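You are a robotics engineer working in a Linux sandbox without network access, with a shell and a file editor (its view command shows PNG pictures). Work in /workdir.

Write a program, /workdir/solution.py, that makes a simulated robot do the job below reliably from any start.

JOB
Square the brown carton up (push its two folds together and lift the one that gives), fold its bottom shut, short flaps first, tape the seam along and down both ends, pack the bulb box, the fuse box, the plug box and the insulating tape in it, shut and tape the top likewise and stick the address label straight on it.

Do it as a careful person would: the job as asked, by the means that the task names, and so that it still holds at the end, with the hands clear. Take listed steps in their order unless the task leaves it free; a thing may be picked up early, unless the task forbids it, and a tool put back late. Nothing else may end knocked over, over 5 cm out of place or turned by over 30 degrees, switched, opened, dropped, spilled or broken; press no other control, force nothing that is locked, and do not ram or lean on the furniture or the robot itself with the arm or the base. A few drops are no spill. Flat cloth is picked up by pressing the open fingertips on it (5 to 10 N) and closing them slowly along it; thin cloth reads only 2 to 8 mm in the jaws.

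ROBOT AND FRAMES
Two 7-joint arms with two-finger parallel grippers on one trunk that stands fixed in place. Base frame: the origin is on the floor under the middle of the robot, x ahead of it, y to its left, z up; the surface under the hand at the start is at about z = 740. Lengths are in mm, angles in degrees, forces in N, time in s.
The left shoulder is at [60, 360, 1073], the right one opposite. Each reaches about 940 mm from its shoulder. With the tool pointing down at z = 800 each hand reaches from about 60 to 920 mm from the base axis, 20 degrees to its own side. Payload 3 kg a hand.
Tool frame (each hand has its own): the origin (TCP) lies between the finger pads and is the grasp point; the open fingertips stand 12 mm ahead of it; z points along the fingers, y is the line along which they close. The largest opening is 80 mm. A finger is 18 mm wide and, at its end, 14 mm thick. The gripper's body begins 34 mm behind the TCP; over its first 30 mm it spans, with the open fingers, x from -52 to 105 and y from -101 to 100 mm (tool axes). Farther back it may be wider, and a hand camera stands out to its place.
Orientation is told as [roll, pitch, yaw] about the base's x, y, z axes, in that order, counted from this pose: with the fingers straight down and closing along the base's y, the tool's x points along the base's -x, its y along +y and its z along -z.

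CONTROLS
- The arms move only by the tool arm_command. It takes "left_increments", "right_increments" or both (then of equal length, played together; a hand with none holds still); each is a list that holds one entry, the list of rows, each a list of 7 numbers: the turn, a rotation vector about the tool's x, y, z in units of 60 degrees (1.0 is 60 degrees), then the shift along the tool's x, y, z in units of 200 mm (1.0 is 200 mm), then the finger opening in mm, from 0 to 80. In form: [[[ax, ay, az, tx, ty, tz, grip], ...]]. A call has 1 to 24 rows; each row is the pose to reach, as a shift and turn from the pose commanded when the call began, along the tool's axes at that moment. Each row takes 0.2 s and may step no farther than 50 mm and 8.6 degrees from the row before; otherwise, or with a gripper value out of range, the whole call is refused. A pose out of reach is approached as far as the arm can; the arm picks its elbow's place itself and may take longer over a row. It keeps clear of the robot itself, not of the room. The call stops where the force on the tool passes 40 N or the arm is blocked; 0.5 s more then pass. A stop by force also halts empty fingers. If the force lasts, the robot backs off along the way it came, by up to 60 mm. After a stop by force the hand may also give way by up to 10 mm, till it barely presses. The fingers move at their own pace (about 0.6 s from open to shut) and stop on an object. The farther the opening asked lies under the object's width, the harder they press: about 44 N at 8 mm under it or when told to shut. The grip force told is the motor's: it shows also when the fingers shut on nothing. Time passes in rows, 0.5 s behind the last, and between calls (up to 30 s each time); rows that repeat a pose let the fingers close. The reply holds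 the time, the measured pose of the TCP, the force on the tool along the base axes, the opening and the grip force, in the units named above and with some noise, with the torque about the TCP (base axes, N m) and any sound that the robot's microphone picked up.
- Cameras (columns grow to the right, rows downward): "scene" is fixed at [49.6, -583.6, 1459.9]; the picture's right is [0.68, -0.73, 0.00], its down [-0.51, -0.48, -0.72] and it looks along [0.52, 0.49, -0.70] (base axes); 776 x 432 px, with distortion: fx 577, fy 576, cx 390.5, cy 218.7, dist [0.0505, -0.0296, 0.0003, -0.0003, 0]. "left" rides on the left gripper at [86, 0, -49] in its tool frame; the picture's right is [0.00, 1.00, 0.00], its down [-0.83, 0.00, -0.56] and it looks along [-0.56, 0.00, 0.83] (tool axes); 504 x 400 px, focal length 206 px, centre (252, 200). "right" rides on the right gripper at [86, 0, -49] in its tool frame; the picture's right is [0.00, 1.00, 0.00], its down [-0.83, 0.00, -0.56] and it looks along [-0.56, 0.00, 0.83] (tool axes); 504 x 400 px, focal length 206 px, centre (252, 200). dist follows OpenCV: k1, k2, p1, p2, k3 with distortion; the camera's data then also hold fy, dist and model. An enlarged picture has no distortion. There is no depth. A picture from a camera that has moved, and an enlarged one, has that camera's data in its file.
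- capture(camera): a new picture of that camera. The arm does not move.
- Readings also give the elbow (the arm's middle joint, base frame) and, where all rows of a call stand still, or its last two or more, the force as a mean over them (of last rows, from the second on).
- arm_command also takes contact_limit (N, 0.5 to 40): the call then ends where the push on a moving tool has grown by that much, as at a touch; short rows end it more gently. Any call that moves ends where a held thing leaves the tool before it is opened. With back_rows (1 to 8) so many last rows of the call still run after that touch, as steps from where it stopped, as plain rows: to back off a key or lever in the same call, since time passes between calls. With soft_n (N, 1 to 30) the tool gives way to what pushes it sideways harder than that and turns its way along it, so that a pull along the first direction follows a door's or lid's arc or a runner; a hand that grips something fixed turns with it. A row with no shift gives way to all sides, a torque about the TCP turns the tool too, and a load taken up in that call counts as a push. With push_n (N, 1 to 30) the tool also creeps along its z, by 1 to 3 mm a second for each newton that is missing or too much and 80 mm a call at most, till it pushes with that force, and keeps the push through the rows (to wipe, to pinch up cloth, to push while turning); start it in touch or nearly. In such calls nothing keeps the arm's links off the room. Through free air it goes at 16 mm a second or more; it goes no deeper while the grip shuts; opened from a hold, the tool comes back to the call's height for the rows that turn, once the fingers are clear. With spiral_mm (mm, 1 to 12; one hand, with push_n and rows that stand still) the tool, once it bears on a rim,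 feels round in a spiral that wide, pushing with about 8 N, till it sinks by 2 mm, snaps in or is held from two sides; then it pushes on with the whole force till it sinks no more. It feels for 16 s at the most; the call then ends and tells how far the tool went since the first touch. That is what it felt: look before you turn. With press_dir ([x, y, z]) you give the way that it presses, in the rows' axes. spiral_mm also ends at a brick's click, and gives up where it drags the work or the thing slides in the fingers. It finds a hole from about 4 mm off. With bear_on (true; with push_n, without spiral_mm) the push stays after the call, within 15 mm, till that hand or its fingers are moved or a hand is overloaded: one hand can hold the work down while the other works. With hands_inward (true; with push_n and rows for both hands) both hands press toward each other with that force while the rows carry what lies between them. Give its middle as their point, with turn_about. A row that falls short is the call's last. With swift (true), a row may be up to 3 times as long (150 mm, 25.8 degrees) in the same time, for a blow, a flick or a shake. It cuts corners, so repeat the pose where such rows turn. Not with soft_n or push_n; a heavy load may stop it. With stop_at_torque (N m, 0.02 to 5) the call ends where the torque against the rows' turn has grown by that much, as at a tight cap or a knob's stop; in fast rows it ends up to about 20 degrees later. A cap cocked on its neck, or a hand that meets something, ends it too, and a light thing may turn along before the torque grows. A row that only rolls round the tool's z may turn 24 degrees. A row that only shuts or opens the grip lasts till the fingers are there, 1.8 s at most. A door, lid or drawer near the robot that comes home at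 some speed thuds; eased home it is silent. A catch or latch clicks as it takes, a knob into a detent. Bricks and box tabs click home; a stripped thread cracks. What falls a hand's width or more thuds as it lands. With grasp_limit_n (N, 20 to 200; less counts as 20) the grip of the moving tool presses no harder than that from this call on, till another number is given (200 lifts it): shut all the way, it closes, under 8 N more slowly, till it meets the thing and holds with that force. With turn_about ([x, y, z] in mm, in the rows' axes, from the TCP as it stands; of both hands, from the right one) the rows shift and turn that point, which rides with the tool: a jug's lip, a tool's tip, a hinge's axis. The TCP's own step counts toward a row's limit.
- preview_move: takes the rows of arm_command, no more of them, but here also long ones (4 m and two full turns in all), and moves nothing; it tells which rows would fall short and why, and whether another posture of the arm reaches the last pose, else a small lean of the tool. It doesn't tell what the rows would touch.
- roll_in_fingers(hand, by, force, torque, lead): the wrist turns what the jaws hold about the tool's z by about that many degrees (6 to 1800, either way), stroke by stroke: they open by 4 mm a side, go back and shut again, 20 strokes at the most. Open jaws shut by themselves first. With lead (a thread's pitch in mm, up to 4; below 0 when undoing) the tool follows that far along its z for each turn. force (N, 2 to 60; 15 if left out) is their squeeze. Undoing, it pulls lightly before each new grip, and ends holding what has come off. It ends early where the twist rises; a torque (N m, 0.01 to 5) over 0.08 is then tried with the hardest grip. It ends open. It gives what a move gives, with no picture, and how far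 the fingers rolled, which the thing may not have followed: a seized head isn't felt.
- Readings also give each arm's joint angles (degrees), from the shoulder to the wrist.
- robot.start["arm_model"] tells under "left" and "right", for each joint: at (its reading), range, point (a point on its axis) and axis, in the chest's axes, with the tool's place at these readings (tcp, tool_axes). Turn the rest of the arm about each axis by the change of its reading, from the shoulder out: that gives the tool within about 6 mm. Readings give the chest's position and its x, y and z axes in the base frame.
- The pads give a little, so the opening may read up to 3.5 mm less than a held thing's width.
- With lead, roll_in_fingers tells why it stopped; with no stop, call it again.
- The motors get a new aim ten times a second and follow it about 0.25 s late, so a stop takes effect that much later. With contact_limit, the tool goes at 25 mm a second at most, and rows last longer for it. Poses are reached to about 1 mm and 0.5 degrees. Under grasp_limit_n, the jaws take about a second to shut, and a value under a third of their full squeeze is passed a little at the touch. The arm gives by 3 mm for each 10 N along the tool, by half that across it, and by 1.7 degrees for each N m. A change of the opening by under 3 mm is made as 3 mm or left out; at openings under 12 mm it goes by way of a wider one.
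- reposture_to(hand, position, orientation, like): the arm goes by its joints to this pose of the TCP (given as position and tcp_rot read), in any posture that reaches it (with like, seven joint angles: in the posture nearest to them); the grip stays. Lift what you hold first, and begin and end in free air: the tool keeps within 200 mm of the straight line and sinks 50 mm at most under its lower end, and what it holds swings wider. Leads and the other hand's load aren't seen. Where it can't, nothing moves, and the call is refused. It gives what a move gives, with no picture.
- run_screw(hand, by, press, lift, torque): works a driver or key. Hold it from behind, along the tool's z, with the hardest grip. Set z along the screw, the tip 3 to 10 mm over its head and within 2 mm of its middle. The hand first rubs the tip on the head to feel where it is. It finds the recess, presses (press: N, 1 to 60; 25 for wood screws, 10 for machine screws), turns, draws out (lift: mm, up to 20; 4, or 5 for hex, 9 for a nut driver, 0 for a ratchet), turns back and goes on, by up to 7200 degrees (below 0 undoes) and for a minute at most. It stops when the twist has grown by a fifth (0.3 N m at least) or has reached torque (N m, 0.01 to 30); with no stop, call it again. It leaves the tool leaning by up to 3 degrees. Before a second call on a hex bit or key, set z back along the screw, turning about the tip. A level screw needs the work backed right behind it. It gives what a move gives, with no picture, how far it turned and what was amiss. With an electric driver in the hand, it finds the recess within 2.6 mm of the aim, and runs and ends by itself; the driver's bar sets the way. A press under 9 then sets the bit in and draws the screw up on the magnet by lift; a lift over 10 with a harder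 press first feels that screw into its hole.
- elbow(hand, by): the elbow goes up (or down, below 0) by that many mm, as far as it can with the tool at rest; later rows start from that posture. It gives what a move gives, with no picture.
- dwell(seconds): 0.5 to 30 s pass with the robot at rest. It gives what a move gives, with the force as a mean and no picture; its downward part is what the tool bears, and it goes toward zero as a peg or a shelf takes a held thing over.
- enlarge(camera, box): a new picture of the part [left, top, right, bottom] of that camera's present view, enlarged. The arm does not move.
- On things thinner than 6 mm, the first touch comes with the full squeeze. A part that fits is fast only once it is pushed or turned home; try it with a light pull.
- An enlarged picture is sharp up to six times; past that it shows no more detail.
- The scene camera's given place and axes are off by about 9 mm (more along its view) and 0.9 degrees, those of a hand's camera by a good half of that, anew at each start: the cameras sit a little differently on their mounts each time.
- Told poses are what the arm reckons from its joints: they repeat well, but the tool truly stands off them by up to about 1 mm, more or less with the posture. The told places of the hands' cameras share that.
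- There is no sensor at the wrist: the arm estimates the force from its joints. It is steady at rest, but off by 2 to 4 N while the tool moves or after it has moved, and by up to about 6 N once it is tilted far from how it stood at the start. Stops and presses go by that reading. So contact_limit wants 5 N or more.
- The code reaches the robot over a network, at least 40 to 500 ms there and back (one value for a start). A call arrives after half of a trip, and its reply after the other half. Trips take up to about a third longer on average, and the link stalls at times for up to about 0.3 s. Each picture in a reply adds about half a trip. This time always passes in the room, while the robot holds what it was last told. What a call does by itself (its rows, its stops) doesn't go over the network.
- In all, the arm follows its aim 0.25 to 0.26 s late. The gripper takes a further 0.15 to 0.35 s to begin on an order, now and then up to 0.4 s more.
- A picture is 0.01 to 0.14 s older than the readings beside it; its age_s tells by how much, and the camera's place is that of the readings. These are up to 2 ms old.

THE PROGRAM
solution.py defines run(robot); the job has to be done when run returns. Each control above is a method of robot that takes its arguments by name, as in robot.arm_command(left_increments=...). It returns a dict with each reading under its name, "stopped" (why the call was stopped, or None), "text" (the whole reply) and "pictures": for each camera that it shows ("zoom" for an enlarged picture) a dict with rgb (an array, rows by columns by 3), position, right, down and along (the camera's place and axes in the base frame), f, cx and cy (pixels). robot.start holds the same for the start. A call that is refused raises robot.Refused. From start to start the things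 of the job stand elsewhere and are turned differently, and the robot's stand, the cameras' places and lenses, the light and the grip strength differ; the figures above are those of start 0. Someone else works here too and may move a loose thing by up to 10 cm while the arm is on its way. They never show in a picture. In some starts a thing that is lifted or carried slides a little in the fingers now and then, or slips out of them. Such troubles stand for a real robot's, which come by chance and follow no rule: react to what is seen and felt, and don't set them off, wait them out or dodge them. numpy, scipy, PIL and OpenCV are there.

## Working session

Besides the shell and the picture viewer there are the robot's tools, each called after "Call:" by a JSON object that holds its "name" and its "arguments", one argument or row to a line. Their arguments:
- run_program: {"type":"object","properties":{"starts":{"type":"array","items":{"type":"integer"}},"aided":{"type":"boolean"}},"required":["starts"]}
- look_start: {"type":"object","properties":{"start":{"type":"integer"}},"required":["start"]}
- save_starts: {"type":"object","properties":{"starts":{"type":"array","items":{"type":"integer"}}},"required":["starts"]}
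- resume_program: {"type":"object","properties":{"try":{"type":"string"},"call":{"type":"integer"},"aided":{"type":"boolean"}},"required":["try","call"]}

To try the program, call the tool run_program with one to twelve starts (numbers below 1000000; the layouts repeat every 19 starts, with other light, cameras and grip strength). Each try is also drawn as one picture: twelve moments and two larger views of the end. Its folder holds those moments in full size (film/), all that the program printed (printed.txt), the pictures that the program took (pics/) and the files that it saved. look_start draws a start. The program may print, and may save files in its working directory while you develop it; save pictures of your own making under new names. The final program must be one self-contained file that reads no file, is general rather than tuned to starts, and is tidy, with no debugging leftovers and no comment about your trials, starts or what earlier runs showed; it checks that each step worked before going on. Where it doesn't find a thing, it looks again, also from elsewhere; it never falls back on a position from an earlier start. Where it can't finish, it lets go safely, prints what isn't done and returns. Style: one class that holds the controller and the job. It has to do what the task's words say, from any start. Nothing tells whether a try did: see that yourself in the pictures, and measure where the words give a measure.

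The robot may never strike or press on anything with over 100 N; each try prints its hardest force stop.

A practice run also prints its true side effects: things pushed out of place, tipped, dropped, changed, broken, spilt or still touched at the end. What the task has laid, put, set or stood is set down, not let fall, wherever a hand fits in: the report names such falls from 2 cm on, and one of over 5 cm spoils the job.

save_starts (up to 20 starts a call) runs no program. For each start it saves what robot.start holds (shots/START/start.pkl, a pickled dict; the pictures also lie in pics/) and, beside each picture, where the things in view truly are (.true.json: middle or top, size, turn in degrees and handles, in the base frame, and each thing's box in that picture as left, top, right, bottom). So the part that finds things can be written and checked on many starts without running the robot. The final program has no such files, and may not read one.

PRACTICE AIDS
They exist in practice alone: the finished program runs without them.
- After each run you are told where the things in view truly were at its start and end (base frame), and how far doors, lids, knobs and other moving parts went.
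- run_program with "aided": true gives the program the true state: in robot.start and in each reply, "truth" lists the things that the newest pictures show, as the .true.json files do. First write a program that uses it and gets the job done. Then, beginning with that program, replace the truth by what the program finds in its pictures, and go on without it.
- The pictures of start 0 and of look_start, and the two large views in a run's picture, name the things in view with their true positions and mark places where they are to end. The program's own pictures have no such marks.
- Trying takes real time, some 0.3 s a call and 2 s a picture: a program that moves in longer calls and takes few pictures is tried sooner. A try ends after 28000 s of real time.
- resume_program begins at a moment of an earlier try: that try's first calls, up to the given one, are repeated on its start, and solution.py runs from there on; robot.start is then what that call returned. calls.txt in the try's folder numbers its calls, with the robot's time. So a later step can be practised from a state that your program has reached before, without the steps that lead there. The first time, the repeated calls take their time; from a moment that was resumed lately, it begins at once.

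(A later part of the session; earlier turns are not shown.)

Call:
{"name": "run_program", "arguments": {
  "starts": [10,11,12,13,14,15,16,17,18],
  "aided": true
}}

```text
start 10: the program ran to its end; ended at 29 s after 30 calls; force stops 0; side effects: none; picture: runs/057_start10/film.png
truly, at the start (base frame, mm): brown carton middle [612.0, -171.0, 742.0], turned -101.0 degrees; bulb box middle [487.0, 34.0, 760.0], turned 12.0 degrees; brown carton inside top [568.0, -163.0, 818.0], turned -101.0 degrees; fuse box middle [443.0, 124.0, 752.0], turned -75.0 degrees; plug box middle [573.0, 118.0, 760.0], turned -128.0 degrees; insulating tape middle [587.0, 5.0, 749.0], turned 146.0 degrees; address label middle [708.0, 75.0, 815.0], turned -90.0 degrees; brown carton back bottom flap middle [496.0, -301.0, 751.0], turned to 0.0 degrees (shut 90.0, open 0.0); brown carton back wall middle [583.0, -318.0, 751.0], turned to 178.0 degrees (shut 90.0, open 0.0); brown carton back top flap middle [670.0, -336.0, 751.0], turned to 0.0 degrees (shut 90.0, open 0.0); brown carton front bottom flap middle [525.0, -154.0, 742.0], turned to 0.0 degrees (shut 90.0, open 0.0); brown carton left bottom flap middle [535.0, -121.0, 748.0], turned to 0.0 degrees (shut 90.0, open 0.0); brown carton left wall middle [619.0, -137.0, 748.0], turned to 2.0 degrees (shut 90.0, open 0.0); brown carton front top flap middle [699.0, -188.0, 742.0], turned to 0.0 degrees (shut 90.0, open 0.0); red tape gun middle [607.0, -581.0, 769.0], turned 10.0 degrees; brown carton left top flap middle [702.0, -153.0, 748.0], turned to 0.0 degrees (shut 90.0, open 0.0)
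truly, at the end (base frame, mm): brown carton middle [612.0, -171.0, 742.0], turned -101.0 degrees; bulb box middle [487.0, 34.0, 760.0], turned 12.0 degrees; brown carton inside top [568.0, -163.0, 818.0], turned -101.0 degrees; fuse box middle [443.0, 124.0, 752.0], turned -75.0 degrees; plug box middle [573.0, 118.0, 760.0], turned -128.0 degrees; insulating tape middle [587.0, 5.0, 749.0], turned 146.0 degrees; address label middle [708.0, 75.0, 815.0], turned -90.0 degrees; label feeder middle [734.0, 75.0, 777.0], turned -90.0 degrees; brown carton left bottom flap middle [535.0, -121.0, 748.0], turned to 0.0 degrees (shut 90.0, open 0.0); brown carton left wall middle [619.0, -137.0, 748.0], turned to 2.0 degrees (shut 90.0, open 0.0); brown carton front bottom flap middle [525.0, -154.0, 742.0], turned to 0.0 degrees (shut 90.0, open 0.0); brown carton left top flap middle [702.0, -153.0, 748.0], turned to 0.0 degrees (shut 90.0, open 0.0); box file middle [963.0, 65.0, 890.0], turned -88.0 degrees; red tape gun middle [607.0, -581.0, 769.0], turned 10.0 degrees
truly, parts that move: brown carton back bottom flap turns from 90 (shut) to 0 (open) degrees: 0 at the start, 0 to 0 on the way, 0 at the end; brown carton back wall turns from 90 (shut) to 0 (open) degrees: 178 at the start, 178 to 178 on the way, 178 at the end; brown carton back top flap turns from 90 (shut) to 0 (open) degrees: 0 at the start, 0 to 0 on the way, 0 at the end; brown carton front bottom flap turns from 90 (shut) to 0 (open) degrees: 0 at the start, 0 to 0 on the way, 0 at the end; brown carton left bottom flap turns from 90 (shut) to 0 (open) degrees: 0 at the start, 0 to 0 on the way, 0 at the end; brown carton left wall turns from 90 (shut) to 0 (open) degrees: 2 at the start, 2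 to 2 on the way, 2 at the end; brown carton front top flap turns from 90 (shut) to 0 (open) degrees: 0 at the start, 0 to 0 on the way, 0 at the end; brown carton left top flap turns from 90 (shut) to 0 (open) degrees: 0 at the start, 0 to 0 on the way, 0 at the end

start 11: the program ran to its end; ended at 32 s after 30 calls; force stops 0; side effects: none; picture: runs/057_start11/film.png
truly, at the start (base frame, mm): brown carton middle [573.0, -191.0, 742.0], turned -86.0 degrees; bulb box middle [369.0, -106.0, 760.0], turned -29.0 degrees; brown carton inside top [528.0, -194.0, 818.0], turned -86.0 degrees; fuse box middle [417.0, 44.0, 752.0], turned 91.0 degrees; plug box middle [513.0, 85.0, 760.0], turned -19.0 degrees; insulating tape middle [502.0, -21.0, 749.0], turned -123.0 degrees; address label middle [614.0, 72.0, 815.0], turned -85.0 degrees; box file middle [863.0, 65.0, 890.0], turned -88.0 degrees; label feeder middle [640.0, 74.0, 777.0], turned -85.0 degrees; brown carton back bottom flap middle [495.0, -347.0, 751.0], turned to 0.0 degrees (shut 90.0, open 0.0); brown carton front bottom flap middle [484.0, -197.0, 742.0], turned to 0.0 degrees (shut 90.0, open 0.0); brown carton right bottom flap middle [501.0, -381.0, 744.0], turned to -0.0 degrees (shut 90.0, open 0.0); brown carton left bottom flap middle [485.0, -162.0, 748.0], turned to 0.0 degrees (shut 90.0, open 0.0); brown carton back wall middle [584.0, -340.0, 751.0], turned to 178.0 degrees (shut 90.0, open 0.0); brown carton right wall middle [586.0, -375.0, 744.0], turned to 2.0 degrees (shut 90.0, open 0.0); brown carton left wall middle [570.0, -156.0, 748.0], turned to 2.0 degrees (shut 90.0, open 0.0)
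truly, at the end (base frame, mm): brown carton middle [573.0, -191.0, 742.0], turned -86.0 degrees; bulb box middle [369.0, -106.0, 760.0], turned -29.0 degrees; brown carton inside top [528.0, -194.0, 818.0], turned -86.0 degrees; fuse box middle [417.0, 44.0, 752.0], turned 91.0 degrees; plug box middle [513.0, 85.0, 760.0], turned -19.0 degrees; insulating tape middle [502.0, -21.0, 749.0], turned -123.0 degrees; address label middle [614.0, 72.0, 815.0], turned -85.0 degrees; label feeder middle [640.0, 74.0, 777.0], turned -85.0 degrees; box file middle [863.0, 65.0, 890.0], turned -88.0 degrees; red tape gun middle [523.0, -581.0, 769.0], turned 14.0 degrees; brown carton left wall middle [570.0, -156.0, 748.0], turned to 2.0 degrees (shut 90.0, open 0.0); brown carton left top flap middle [655.0, -149.0, 748.0], turned to 0.0 degrees (shut 90.0, open 0.0); brown carton left bottom flap middle [485.0, -162.0, 748.0], turned to 0.0 degrees (shut 90.0, open 0.0); brown carton front top flap middle [661.0, -184.0, 742.0], turned to 0.0 degrees (shut 90.0, open 0.0)
truly, parts that move: brown carton back bottom flap turns from 90 (shut) to 0 (open) degrees: 0 at the start, 0 to 0 on the way, 0 at the end; brown carton front bottom flap turns from 90 (shut) to 0 (open) degrees: 0 at the start, 0 to 0 on the way, 0 at the end; brown carton right bottom flap turns from 90 (shut) to 0 (open) degrees: -0 at the start, -0 to -0 on the way, -0 at the end; brown carton left bottom flap turns from 90 (shut) to 0 (open) degrees: 0 at the start, 0 to 0 on the way, 0 at the end; brown carton back wall turns from 90 (shut) to 0 (open) degrees: 178 at the start, 178 to 178 on the way, 178 at the end; brown carton right wall turns from 90 (shut) to 0 (open) degrees: 2 at the start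, 2 to 2 on the way, 2 at the end; brown carton left wall turns from 90 (shut) to 0 (open) degrees: 2 at the start, 2 to 2 on the way, 2 at the end; brown carton back top flap turns from 90 (shut) to 0 (open) degrees: 0 at the start, 0 to 0 on the way, 0 at the end

start 12: the program ran to its end; ended at 43 s after 30 calls; force stops 0; side effects: none; picture: runs/057_start12/film.png
truly, at the start (base frame, mm): brown carton middle [424.0, -189.0, 742.0], turned -104.0 degrees; bulb box middle [297.0, 30.0, 760.0], turned -114.0 degrees; brown carton inside top [381.0, -178.0, 818.0], turned -104.0 degrees; fuse box middle [392.0, 141.0, 752.0], turned 32.0 degrees; plug box middle [387.0, 53.0, 760.0], turned 161.0 degrees; insulating tape middle [622.0, -60.0, 749.0], turned -52.0 degrees; address label middle [575.0, 74.0, 815.0], turned -79.0 degrees; label feeder middle [601.0, 79.0, 777.0], turned -79.0 degrees; box file middle [813.0, 65.0, 890.0], turned -88.0 degrees; brown carton back top flap middle [475.0, -355.0, 751.0], turned to 0.0 degrees (shut 90.0, open 0.0); brown carton front top flap middle [511.0, -210.0, 742.0], turned to 0.0 degrees (shut 90.0, open 0.0); brown carton left top flap middle [515.0, -175.0, 748.0], turned to 0.0 degrees (shut 90.0, open 0.0); brown carton right top flap middle [463.0, -388.0, 744.0], turned to -0.0 degrees (shut 90.0, open 0.0); brown carton back wall middle [389.0, -334.0, 751.0], turned to 178.0 degrees (shut 90.0, open 0.0); brown carton left wall middle [433.0, -154.0, 748.0], turned to 2.0 degrees (shut 90.0, open 0.0); brown carton right wall middle [380.0, -369.0, 744.0], turned to 2.0 degrees (shut 90.0, open 0.0)
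truly, at the end (base frame, mm): brown carton middle [424.0, -189.0, 742.0], turned -104.0 degrees; bulb box middle [297.0, 30.0, 760.0], turned -114.0 degrees; brown carton inside top [381.0, -178.0, 818.0], turned -104.0 degrees; fuse box middle [392.0, 141.0, 752.0], turned 32.0 degrees; plug box middle [387.0, 53.0, 760.0], turned 161.0 degrees; insulating tape middle [622.0, -60.0, 749.0], turned -52.0 degrees; address label middle [575.0, 74.0, 815.0], turned -79.0 degrees; box file middle [813.0, 65.0, 890.0], turned -88.0 degrees; label feeder middle [601.0, 79.0, 777.0], turned -79.0 degrees; red tape gun middle [515.0, -551.0, 769.0], turned 25.0 degrees; brown carton left top flap middle [515.0, -175.0, 748.0], turned to 0.0 degrees (shut 90.0, open 0.0); brown carton left wall middle [433.0, -154.0, 748.0], turned to 2.0 degrees (shut 90.0, open 0.0); brown carton right top flap middle [463.0, -388.0, 744.0], turned to -0.0 degrees (shut 90.0, open 0.0); brown carton right wall middle [380.0, -369.0, 744.0], turned to 2.0 degrees (shut 90.0, open 0.0)
truly, parts that move: brown carton back top flap turns from 90 (shut) to 0 (open) degrees: 0 at the start, 0 to 0 on the way, 0 at the end; brown carton front top flap turns from 90 (shut) to 0 (open) degrees: 0 at the start, 0 to 0 on the way, 0 at the end; brown carton left top flap turns from 90 (shut) to 0 (open) degrees: 0 at the start, 0 to 0 on the way, 0 at the end; brown carton right top flap turns from 90 (shut) to 0 (open) degrees: -0 at the start, -0 to -0 on the way, -0 at the end; brown carton back wall turns from 90 (shut) to 0 (open) degrees: 178 at the start, 178 to 178 on the way, 178 at the end; brown carton left wall turns from 90 (shut) to 0 (open) degrees: 2 at the start, 2 to 2 on the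 way, 2 at the end; brown carton right wall turns from 90 (shut) to 0 (open) degrees: 2 at the start, 2 to 2 on the way, 2 at the end; brown carton back bottom flap turns from 90 (shut) to 0 (open) degrees: 0 at the start, 0 to 0 on the way, 0 at the end

start 13: the program ran to its end; ended at 37 s after 30 calls; force stops 0; side effects: none; picture: runs/057_start13/film.png
truly, at the start (base frame, mm): brown carton middle [621.0, -154.0, 742.0], turned -91.0 degrees; bulb box middle [577.0, 95.0, 760.0], turned 3.0 degrees; brown carton inside top [576.0, -153.0, 818.0], turned -91.0 degrees; fuse box middle [505.0, 190.0, 752.0], turned -87.0 degrees; plug box middle [640.0, 180.0, 760.0], turned -59.0 degrees; insulating tape middle [575.0, 22.0, 749.0], turned -105.0 degrees; address label middle [738.0, 99.0, 815.0], turned -82.0 degrees; label feeder middle [764.0, 103.0, 777.0], turned -82.0 degrees; brown carton back wall middle [618.0, -304.0, 751.0], turned to 178.0 degrees (shut 90.0, open 0.0); brown carton back bottom flap middle [530.0, -302.0, 751.0], turned to 0.0 degrees (shut 90.0, open 0.0); brown carton back top flap middle [707.0, -305.0, 751.0], turned to 0.0 degrees (shut 90.0, open 0.0); red tape gun middle [653.0, -494.0, 769.0], turned 14.0 degrees; brown carton front bottom flap middle [532.0, -152.0, 742.0], turned to 0.0 degrees (shut 90.0, open 0.0); brown carton left wall middle [622.0, -119.0, 748.0], turned to 2.0 degrees (shut 90.0, open 0.0); brown carton left bottom flap middle [537.0, -117.0, 748.0], turned to 0.0 degrees (shut 90.0, open 0.0); brown carton front top flap middle [710.0, -155.0, 742.0], turned to 0.0 degrees (shut 90.0, open 0.0)
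truly, at the end (base frame, mm): brown carton middle [621.0, -154.0, 742.0], turned -91.0 degrees; bulb box middle [577.0, 95.0, 760.0], turned 3.0 degrees; brown carton inside top [576.0, -153.0, 818.0], turned -91.0 degrees; fuse box middle [505.0, 190.0, 752.0], turned -87.0 degrees; plug box middle [640.0, 180.0, 760.0], turned -59.0 degrees; insulating tape middle [575.0, 22.0, 749.0], turned -105.0 degrees; address label middle [738.0, 99.0, 815.0], turned -82.0 degrees; label feeder middle [764.0, 103.0, 777.0], turned -82.0 degrees; brown carton left bottom flap middle [537.0, -117.0, 748.0], turned to 0.0 degrees (shut 90.0, open 0.0); brown carton left wall middle [622.0, -119.0, 748.0], turned to 2.0 degrees (shut 90.0, open 0.0); brown carton left top flap middle [707.0, -120.0, 748.0], turned to 0.0 degrees (shut 90.0, open 0.0); brown carton front bottom flap middle [532.0, -152.0, 742.0], turned to 0.0 degrees (shut 90.0, open 0.0); brown carton front top flap middle [710.0, -155.0, 742.0], turned to 0.0 degrees (shut 90.0, open 0.0)
truly, parts that move: brown carton back wall turns from 90 (shut) to 0 (open) degrees: 178 at the start, 178 to 178 on the way, 178 at the end; brown carton back bottom flap turns from 90 (shut) to 0 (open) degrees: 0 at the start, 0 to 0 on the way, 0 at the end; brown carton back top flap turns from 90 (shut) to 0 (open) degrees: 0 at the start, 0 to 0 on the way, 0 at the end; brown carton front bottom flap turns from 90 (shut) to 0 (open) degrees: 0 at the start, 0 to 0 on the way, 0 at the end; brown carton left wall turns from 90 (shut) to 0 (open) degrees: 2 at the start, 2 to 2 on the way, 2 at the end; brown carton left bottom flap turns from 90 (shut) to 0 (open) degrees: 0 at the start, 0 to 0 on the way, 0 at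 the end; brown carton front top flap turns from 90 (shut) to 0 (open) degrees: 0 at the start, 0 to 0 on the way, 0 at the end; brown carton right bottom flap turns from 90 (shut) to 0 (open) degrees: -0 at the start, -0 to -0 on the way, -0 at the end

start 14: the program ran to its end; ended at 42 s after 30 calls; force stops 0; side effects: none; picture: runs/057_start14/film.png
truly, at the start (base frame, mm): bulb box middle [343.0, 160.0, 760.0], turned -4.0 degrees; brown carton inside top [520.0, 24.0, 818.0], turned 177.0 degrees; fuse box middle [312.0, 276.0, 752.0], turned -47.0 degrees; plug box middle [444.0, 294.0, 760.0], turned -137.0 degrees; insulating tape middle [453.0, 160.0, 749.0], turned 90.0 degrees; address label middle [558.0, 225.0, 815.0], turned -90.0 degrees; label feeder middle [584.0, 225.0, 777.0], turned -90.0 degrees; brown carton left wall middle [553.0, -23.0, 748.0], turned to 2.0 degrees (shut 90.0, open 0.0); brown carton left top flap middle [548.0, -107.0, 748.0], turned to 0.0 degrees (shut 90.0, open 0.0); brown carton front top flap middle [513.0, -109.0, 742.0], turned to 0.0 degrees (shut 90.0, open 0.0); brown carton back wall middle [368.0, -12.0, 751.0], turned to 178.0 degrees (shut 90.0, open 0.0); brown carton back top flap middle [363.0, -101.0, 751.0], turned to 0.0 degrees (shut 90.0, open 0.0); brown carton left bottom flap middle [557.0, 62.0, 748.0], turned to 0.0 degrees (shut 90.0, open 0.0); brown carton front bottom flap middle [523.0, 68.0, 742.0], turned to 0.0 degrees (shut 90.0, open 0.0); brown carton right top flap middle [328.0, -95.0, 744.0], turned to -0.0 degrees (shut 90.0, open 0.0); brown carton back bottom flap middle [373.0, 76.0, 751.0], turned to 0.0 degrees (shut 90.0, open 0.0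)
truly, at the end (base frame, mm): brown carton middle [518.0, -21.0, 742.0], turned 177.0 degrees; bulb box middle [343.0, 160.0, 760.0], turned -4.0 degrees; brown carton inside top [520.0, 24.0, 818.0], turned 177.0 degrees; insulating tape middle [453.0, 160.0, 749.0], turned 90.0 degrees; brown carton left bottom flap middle [557.0, 62.0, 748.0], turned to 0.0 degrees (shut 90.0, open 0.0); box file middle [813.0, 215.0, 890.0], turned -88.0 degrees; brown carton left wall middle [553.0, -23.0, 748.0], turned to 2.0 degrees (shut 90.0, open 0.0); brown carton front bottom flap middle [523.0, 68.0, 742.0], turned to 0.0 degrees (shut 90.0, open 0.0); label feeder middle [584.0, 225.0, 777.0], turned -90.0 degrees; carton leaflet middle [797.0, -105.0, 873.0], turned -90.0 degrees; brown carton left top flap middle [548.0, -107.0, 748.0], turned to 0.0 degrees (shut 90.0, open 0.0); brown carton front top flap middle [513.0, -109.0, 742.0], turned to 0.0 degrees (shut 90.0, open 0.0); red tape gun middle [457.0, -431.0, 769.0], turned 10.0 degrees; brown carton back bottom flap middle [373.0, 76.0, 751.0], turned to 0.0 degrees (shut 90.0, open 0.0); brown carton back wall middle [368.0, -12.0, 751.0], turned to 178.0 degrees (shut 90.0, open 0.0); brown carton back top flap middle [363.0, -101.0, 751.0], turned to 0.0 degrees (shut 90.0, open 0.0)
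truly, parts that move: brown carton left wall turns from 90 (shut) to 0 (open) degrees: 2 at the start, 2 to 2 on the way, 2 at the end; brown carton left top flap turns from 90 (shut) to 0 (open) degrees: 0 at the start, 0 to 0 on the way, 0 at the end; brown carton front top flap turns from 90 (shut) to 0 (open) degrees: 0 at the start, 0 to 0 on the way, 0 at the end; brown carton back wall turns from 90 (shut) to 0 (open) degrees: 178 at the start, 178 to 178 on the way, 178 at the end; brown carton back top flap turns from 90 (shut) to 0 (open) degrees: 0 at the start, 0 to 0 on the way, 0 at the end; brown carton left bottom flap turns from 90 (shut) to 0 (open) degrees: 0 at the start, 0 to 0 on the way, 0 at the end; brown carton front bottom flap turns from 90 (shut) to 0 (open) degrees: 0 at the start, 0 to 0 on the way, 0 at the end; brown carton right top flap turns from 90 (shut) to 0 (open) degrees: -0 at the start, -0 to -0 on the way, -0 at the end

start 15: the program ran to its end; ended at 32 s after 30 calls; force stops 0; side effects: none; picture: runs/057_start15/film.png
truly, at the start (base frame, mm): brown carton middle [427.0, -180.0, 742.0], turned -83.0 degrees; bulb box middle [330.0, 7.0, 760.0], turned -36.0 degrees; brown carton inside top [383.0, -186.0, 818.0], turned -83.0 degrees; fuse box middle [395.0, 105.0, 752.0], turned -99.0 degrees; plug box middle [560.0, 116.0, 760.0], turned -168.0 degrees; insulating tape middle [430.0, 17.0, 749.0], turned 88.0 degrees; address label middle [575.0, -6.0, 815.0], turned -111.0 degrees; label feeder middle [599.0, -15.0, 777.0], turned -111.0 degrees; brown carton back top flap middle [533.0, -319.0, 751.0], turned to 0.0 degrees (shut 90.0, open 0.0); brown carton back wall middle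 [445.0, -329.0, 751.0], turned to 178.0 degrees (shut 90.0, open 0.0); box file middle [813.0, 65.0, 890.0], turned -88.0 degrees; brown carton right top flap middle [533.0, -354.0, 744.0], turned to -0.0 degrees (shut 90.0, open 0.0); brown carton right wall middle [449.0, -364.0, 744.0], turned to 2.0 degrees (shut 90.0, open 0.0); brown carton back bottom flap middle [356.0, -340.0, 751.0], turned to 0.0 degrees (shut 90.0, open 0.0); brown carton right bottom flap middle [364.0, -374.0, 744.0], turned to -0.0 degrees (shut 90.0, open 0.0); brown carton front top flap middle [515.0, -170.0, 742.0], turned to 0.0 degrees (shut 90.0, open 0.0)
truly, at the end (base frame, mm): brown carton middle [427.0, -180.0, 742.0], turned -83.0 degrees; bulb box middle [330.0, 7.0, 760.0], turned -36.0 degrees; brown carton inside top [383.0, -186.0, 818.0], turned -83.0 degrees; fuse box middle [395.0, 105.0, 752.0], turned -99.0 degrees; plug box middle [560.0, 116.0, 760.0], turned -168.0 degrees; insulating tape middle [430.0, 17.0, 749.0], turned 88.0 degrees; address label middle [575.0, -6.0, 815.0], turned -111.0 degrees; box file middle [813.0, 65.0, 890.0], turned -88.0 degrees; label feeder middle [599.0, -15.0, 777.0], turned -111.0 degrees; red tape gun middle [517.0, -577.0, 769.0], turned 11.0 degrees; brown carton left top flap middle [507.0, -135.0, 748.0], turned to 0.0 degrees (shut 90.0, open 0.0); brown carton front top flap middle [515.0, -170.0, 742.0], turned to 0.0 degrees (shut 90.0, open 0.0); brown carton left wall middle [423.0, -145.0, 748.0], turned to 2.0 degrees (shut 90.0, open 0.0); brown carton right bottom flap middle [364.0, -374.0, 744.0], turned to -0.0 degrees (shut 90.0, open 0.0)
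truly, parts that move: brown carton back top flap turns from 90 (shut) to 0 (open) degrees: 0 at the start, 0 to 0 on the way, 0 at the end; brown carton back wall turns from 90 (shut) to 0 (open) degrees: 178 at the start, 178 to 178 on the way, 178 at the end; brown carton right top flap turns from 90 (shut) to 0 (open) degrees: -0 at the start, -0 to -0 on the way, -0 at the end; brown carton right wall turns from 90 (shut) to 0 (open) degrees: 2 at the start, 2 to 2 on the way, 2 at the end; brown carton back bottom flap turns from 90 (shut) to 0 (open) degrees: 0 at the start, 0 to 0 on the way, 0 at the end; brown carton right bottom flap turns from 90 (shut) to 0 (open) degrees: -0 at the start, -0 to -0 on the way, -0 at the end; brown carton front top flap turns from 90 (shut) to 0 (open) degrees: 0 at the start, 0 to 0 on the way, 0 at the end; brown carton left top flap turns from 90 (shut) to 0 (open) degrees: 0 at the start, 0 to 0 on the way, 0 at the end

start 16: the program ran to its end; ended at 28 s after 30 calls; force stops 0; side effects: none; picture: runs/057_start16/film.png
truly, at the start (base frame, mm): brown carton middle [476.0, -148.0, 742.0], turned -96.0 degrees; bulb box middle [393.0, 10.0, 760.0], turned -4.0 degrees; brown carton inside top [431.0, -143.0, 818.0], turned -96.0 degrees; fuse box middle [368.0, 87.0, 752.0], turned -72.0 degrees; plug box middle [477.0, 128.0, 760.0], turned 150.0 degrees; insulating tape middle [503.0, 10.0, 749.0], turned 90.0 degrees; address label middle [608.0, 75.0, 815.0], turned -90.0 degrees; label feeder middle [634.0, 75.0, 777.0], turned -90.0 degrees; brown carton back wall middle [459.0, -297.0, 751.0], turned to 178.0 degrees (shut 90.0, open 0.0); brown carton back bottom flap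 middle [371.0, -288.0, 751.0], turned to 0.0 degrees (shut 90.0, open 0.0); brown carton back top flap middle [548.0, -307.0, 751.0], turned to 0.0 degrees (shut 90.0, open 0.0); brown carton right wall middle [455.0, -332.0, 744.0], turned to 2.0 degrees (shut 90.0, open 0.0); brown carton left wall middle [480.0, -113.0, 748.0], turned to 2.0 degrees (shut 90.0, open 0.0); brown carton front bottom flap middle [387.0, -139.0, 742.0], turned to 0.0 degrees (shut 90.0, open 0.0); brown carton front top flap middle [564.0, -158.0, 742.0], turned to 0.0 degrees (shut 90.0, open 0.0); brown carton right bottom flap middle [371.0, -323.0, 744.0], turned to -0.0 degrees (shut 90.0, open 0.0)
truly, at the end (base frame, mm): brown carton middle [476.0, -148.0, 742.0], turned -96.0 degrees; bulb box middle [393.0, 10.0, 760.0], turned -4.0 degrees; brown carton inside top [431.0, -143.0, 818.0], turned -96.0 degrees; fuse box middle [368.0, 87.0, 752.0], turned -72.0 degrees; plug box middle [477.0, 128.0, 760.0], turned 150.0 degrees; insulating tape middle [503.0, 10.0, 749.0], turned 90.0 degrees; address label middle [608.0, 75.0, 815.0], turned -90.0 degrees; label feeder middle [634.0, 75.0, 777.0], turned -90.0 degrees; box file middle [863.0, 65.0, 890.0], turned -88.0 degrees; brown carton left top flap middle [564.0, -123.0, 748.0], turned to 0.0 degrees (shut 90.0, open 0.0); red tape gun middle [507.0, -581.0, 769.0], turned 10.0 degrees; brown carton left wall middle [480.0, -113.0, 748.0], turned to 2.0 degrees (shut 90.0, open 0.0); brown carton front top flap middle [564.0, -158.0, 742.0], turned to 0.0 degrees (shut 90.0, open 0.0); brown carton left bottom flap middle [395.0, -104.0, 748.0], turned to 0.0 degrees (shut 90.0, open 0.0)
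truly, parts that move: brown carton back wall turns from 90 (shut) to 0 (open) degrees: 178 at the start, 178 to 178 on the way, 178 at the end; brown carton back bottom flap turns from 90 (shut) to 0 (open) degrees: 0 at the start, 0 to 0 on the way, 0 at the end; brown carton back top flap turns from 90 (shut) to 0 (open) degrees: 0 at the start, 0 to 0 on the way, 0 at the end; brown carton right wall turns from 90 (shut) to 0 (open) degrees: 2 at the start, 2 to 2 on the way, 2 at the end; brown carton left wall turns from 90 (shut) to 0 (open) degrees: 2 at the start, 2 to 2 on the way, 2 at the end; brown carton front bottom flap turns from 90 (shut) to 0 (open) degrees: 0 at the start, 0 to 0 on the way, 0 at the end; brown carton front top flap turns from 90 (shut) to 0 (open) degrees: 0 at the start, 0 to 0 on the way, 0 at the end; brown carton right bottom flap turns from 90 (shut) to 0 (open) degrees: -0 at the start, -0 to -0 on the way, -0 at the end

start 17: the program ran to its end; ended at 41 s after 30 calls; force stops 0; side effects: none; picture: runs/057_start17/film.png
truly, at the start (base frame, mm): brown carton middle [433.0, -130.0, 742.0], turned -90.0 degrees; bulb box middle [299.0, 27.0, 760.0], turned 84.0 degrees; brown carton inside top [388.0, -130.0, 818.0], turned -90.0 degrees; fuse box middle [293.0, 169.0, 752.0], turned 81.0 degrees; plug box middle [434.0, 36.0, 760.0], turned 38.0 degrees; insulating tape middle [594.0, -35.0, 749.0], turned 126.0 degrees; address label middle [558.0, 125.0, 815.0], turned -90.0 degrees; label feeder middle [584.0, 125.0, 777.0], turned -90.0 degrees; box file middle [813.0, 115.0, 890.0], turned -88.0 degrees; brown carton back wall middle [433.0, -280.0, 751.0], turned to 178.0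 degrees (shut 90.0, open 0.0); brown carton back top flap middle [522.0, -280.0, 751.0], turned to 0.0 degrees (shut 90.0, open 0.0); brown carton right top flap middle [518.0, -315.0, 744.0], turned to -0.0 degrees (shut 90.0, open 0.0); brown carton right wall middle [433.0, -315.0, 744.0], turned to 2.0 degrees (shut 90.0, open 0.0); brown carton back bottom flap middle [344.0, -280.0, 751.0], turned to 0.0 degrees (shut 90.0, open 0.0); brown carton right bottom flap middle [348.0, -315.0, 744.0], turned to -0.0 degrees (shut 90.0, open 0.0); brown carton front top flap middle [522.0, -130.0, 742.0], turned to 0.0 degrees (shut 90.0, open 0.0)
truly, at the end (base frame, mm): brown carton middle [433.0, -130.0, 742.0], turned -90.0 degrees; bulb box middle [299.0, 27.0, 760.0], turned 84.0 degrees; brown carton inside top [388.0, -130.0, 818.0], turned -90.0 degrees; fuse box middle [293.0, 169.0, 752.0], turned 81.0 degrees; plug box middle [434.0, 36.0, 760.0], turned 38.0 degrees; insulating tape middle [594.0, -35.0, 749.0], turned 126.0 degrees; address label middle [558.0, 125.0, 815.0], turned -90.0 degrees; box file middle [813.0, 115.0, 890.0], turned -88.0 degrees; label feeder middle [584.0, 125.0, 777.0], turned -90.0 degrees; red tape gun middle [457.0, -531.0, 769.0], turned 10.0 degrees; brown carton left top flap middle [518.0, -95.0, 748.0], turned to 0.0 degrees (shut 90.0, open 0.0); brown carton front top flap middle [522.0, -130.0, 742.0], turned to 0.0 degrees (shut 90.0, open 0.0); brown carton left wall middle [433.0, -95.0, 748.0], turned to 2.0 degrees (shut 90.0, open 0.0); carton leaflet middle [797.0, -205.0, 873.0], turned -90.0 degrees
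truly, parts that move: brown carton back wall turns from 90 (shut) to 0 (open) degrees: 178 at the start, 178 to 178 on the way, 178 at the end; brown carton back top flap turns from 90 (shut) to 0 (open) degrees: 0 at the start, 0 to 0 on the way, 0 at the end; brown carton right top flap turns from 90 (shut) to 0 (open) degrees: -0 at the start, -0 to -0 on the way, -0 at the end; brown carton right wall turns from 90 (shut) to 0 (open) degrees: 2 at the start, 2 to 2 on the way, 2 at the end; brown carton back bottom flap turns from 90 (shut) to 0 (open) degrees: 0 at the start, 0 to 0 on the way, 0 at the end; brown carton right bottom flap turns from 90 (shut) to 0 (open) degrees: -0 at the start, -0 to -0 on the way, -0 at the end; brown carton front top flap turns from 90 (shut) to 0 (open) degrees: 0 at the start, 0 to 0 on the way, 0 at the end; brown carton left top flap turns from 90 (shut) to 0 (open) degrees: 0 at the start, 0 to 0 on the way, 0 at the end

start 18: the program ran to its end; ended at 28 s after 30 calls; force stops 0; side effects: none; picture: runs/057_start18/film.png
truly, at the start (base frame, mm): brown carton middle [406.0, -115.0, 742.0], turned -95.0 degrees; bulb box middle [368.0, 110.0, 760.0], turned 101.0 degrees; brown carton inside top [362.0, -111.0, 818.0], turned -95.0 degrees; fuse box middle [310.0, 211.0, 752.0], turned -88.0 degrees; plug box middle [416.0, 237.0, 760.0], turned -5.0 degrees; insulating tape middle [454.0, 72.0, 749.0], turned 72.0 degrees; address label middle [573.0, 119.0, 815.0], turned -84.0 degrees; carton leaflet middle [800.0, -195.0, 873.0], turned -85.0 degrees; label feeder middle [599.0, 121.0, 777.0], turned -84.0 degrees; brown carton back top flap middle [483.0, -271.0, 751.0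], turned to 0.0 degrees (shut 90.0, open 0.0); brown carton right top flap middle [476.0, -306.0, 744.0], turned to -0.0 degrees (shut 90.0, open 0.0); brown carton front top flap middle [495.0, -122.0, 742.0], turned to 0.0 degrees (shut 90.0, open 0.0); brown carton left top flap middle [494.0, -86.0, 748.0], turned to 0.0 degrees (shut 90.0, open 0.0); box file middle [813.0, 165.0, 890.0], turned -88.0 degrees; brown carton back wall middle [394.0, -264.0, 751.0], turned to 178.0 degrees (shut 90.0, open 0.0); red tape gun middle [464.0, -468.0, 769.0], turned 9.0 degrees
truly, at the end (base frame, mm): brown carton middle [406.0, -115.0, 742.0], turned -95.0 degrees; bulb box middle [368.0, 110.0, 760.0], turned 101.0 degrees; brown carton inside top [362.0, -111.0, 818.0], turned -95.0 degrees; fuse box middle [310.0, 211.0, 752.0], turned -88.0 degrees; plug box middle [416.0, 237.0, 760.0], turned -5.0 degrees; insulating tape middle [454.0, 72.0, 749.0], turned 72.0 degrees; address label middle [573.0, 119.0, 815.0], turned -84.0 degrees; label feeder middle [599.0, 121.0, 777.0], turned -84.0 degrees; box file middle [813.0, 165.0, 890.0], turned -88.0 degrees; brown carton left top flap middle [494.0, -86.0, 748.0], turned to 0.0 degrees (shut 90.0, open 0.0); red tape gun middle [464.0, -468.0, 769.0], turned 9.0 degrees; brown carton front top flap middle [495.0, -122.0, 742.0], turned to 0.0 degrees (shut 90.0, open 0.0); brown carton left wall middle [409.0, -80.0, 748.0], turned to 2.0 degrees (shut 90.0, open 0.0); carton leaflet middle [800.0, -195.0, 873.0], turned -85.0 degrees
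truly, parts that move: brown carton back top flap turns from 90 (shut) to 0 (open) degrees: 0 at the start, 0 to 0 on the way, 0 at the end; brown carton right top flap turns from 90 (shut) to 0 (open) degrees: -0 at the start, -0 to -0 on the way, -0 at the end; brown carton front top flap turns from 90 (shut) to 0 (open) degrees: 0 at the start, 0 to 0 on the way, 0 at the end; brown carton left top flap turns from 90 (shut) to 0 (open) degrees: 0 at the start, 0 to 0 on the way, 0 at the end; brown carton back wall turns from 90 (shut) to 0 (open) degrees: 178 at the start, 178 to 178 on the way, 178 at the end; brown carton right wall turns from 90 (shut) to 0 (open) degrees: 2 at the start, 2 to 2 on the way, 2 at the end; brown carton back bottom flap turns from 90 (shut) to 0 (open) degrees: 0 at the start, 0 to 0 on the way, 0 at the end; brown carton right bottom flap turns from 90 (shut) to 0 (open) degrees: -0 at the start, -0 to -0 on the way, -0 at the end
```

```bash
cd /workdir && ls
```

```text
base.py
dbg.py
dry.py
e1.py
e2.py
e3.py
e4.py
e5.py
e6.py
extra.json
gapat.py
gun.py
jm.py
k1.py
k2.py
k3.py
k4.py
k5.py
kin.py
last.sh
lastlog.py
lay.py
lb.py
mk.sh
montage.py
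pics
pk.py
pr.py
runs
shots
show.py
solution.py
sq.py
start0
tp.py
v
world.py
```

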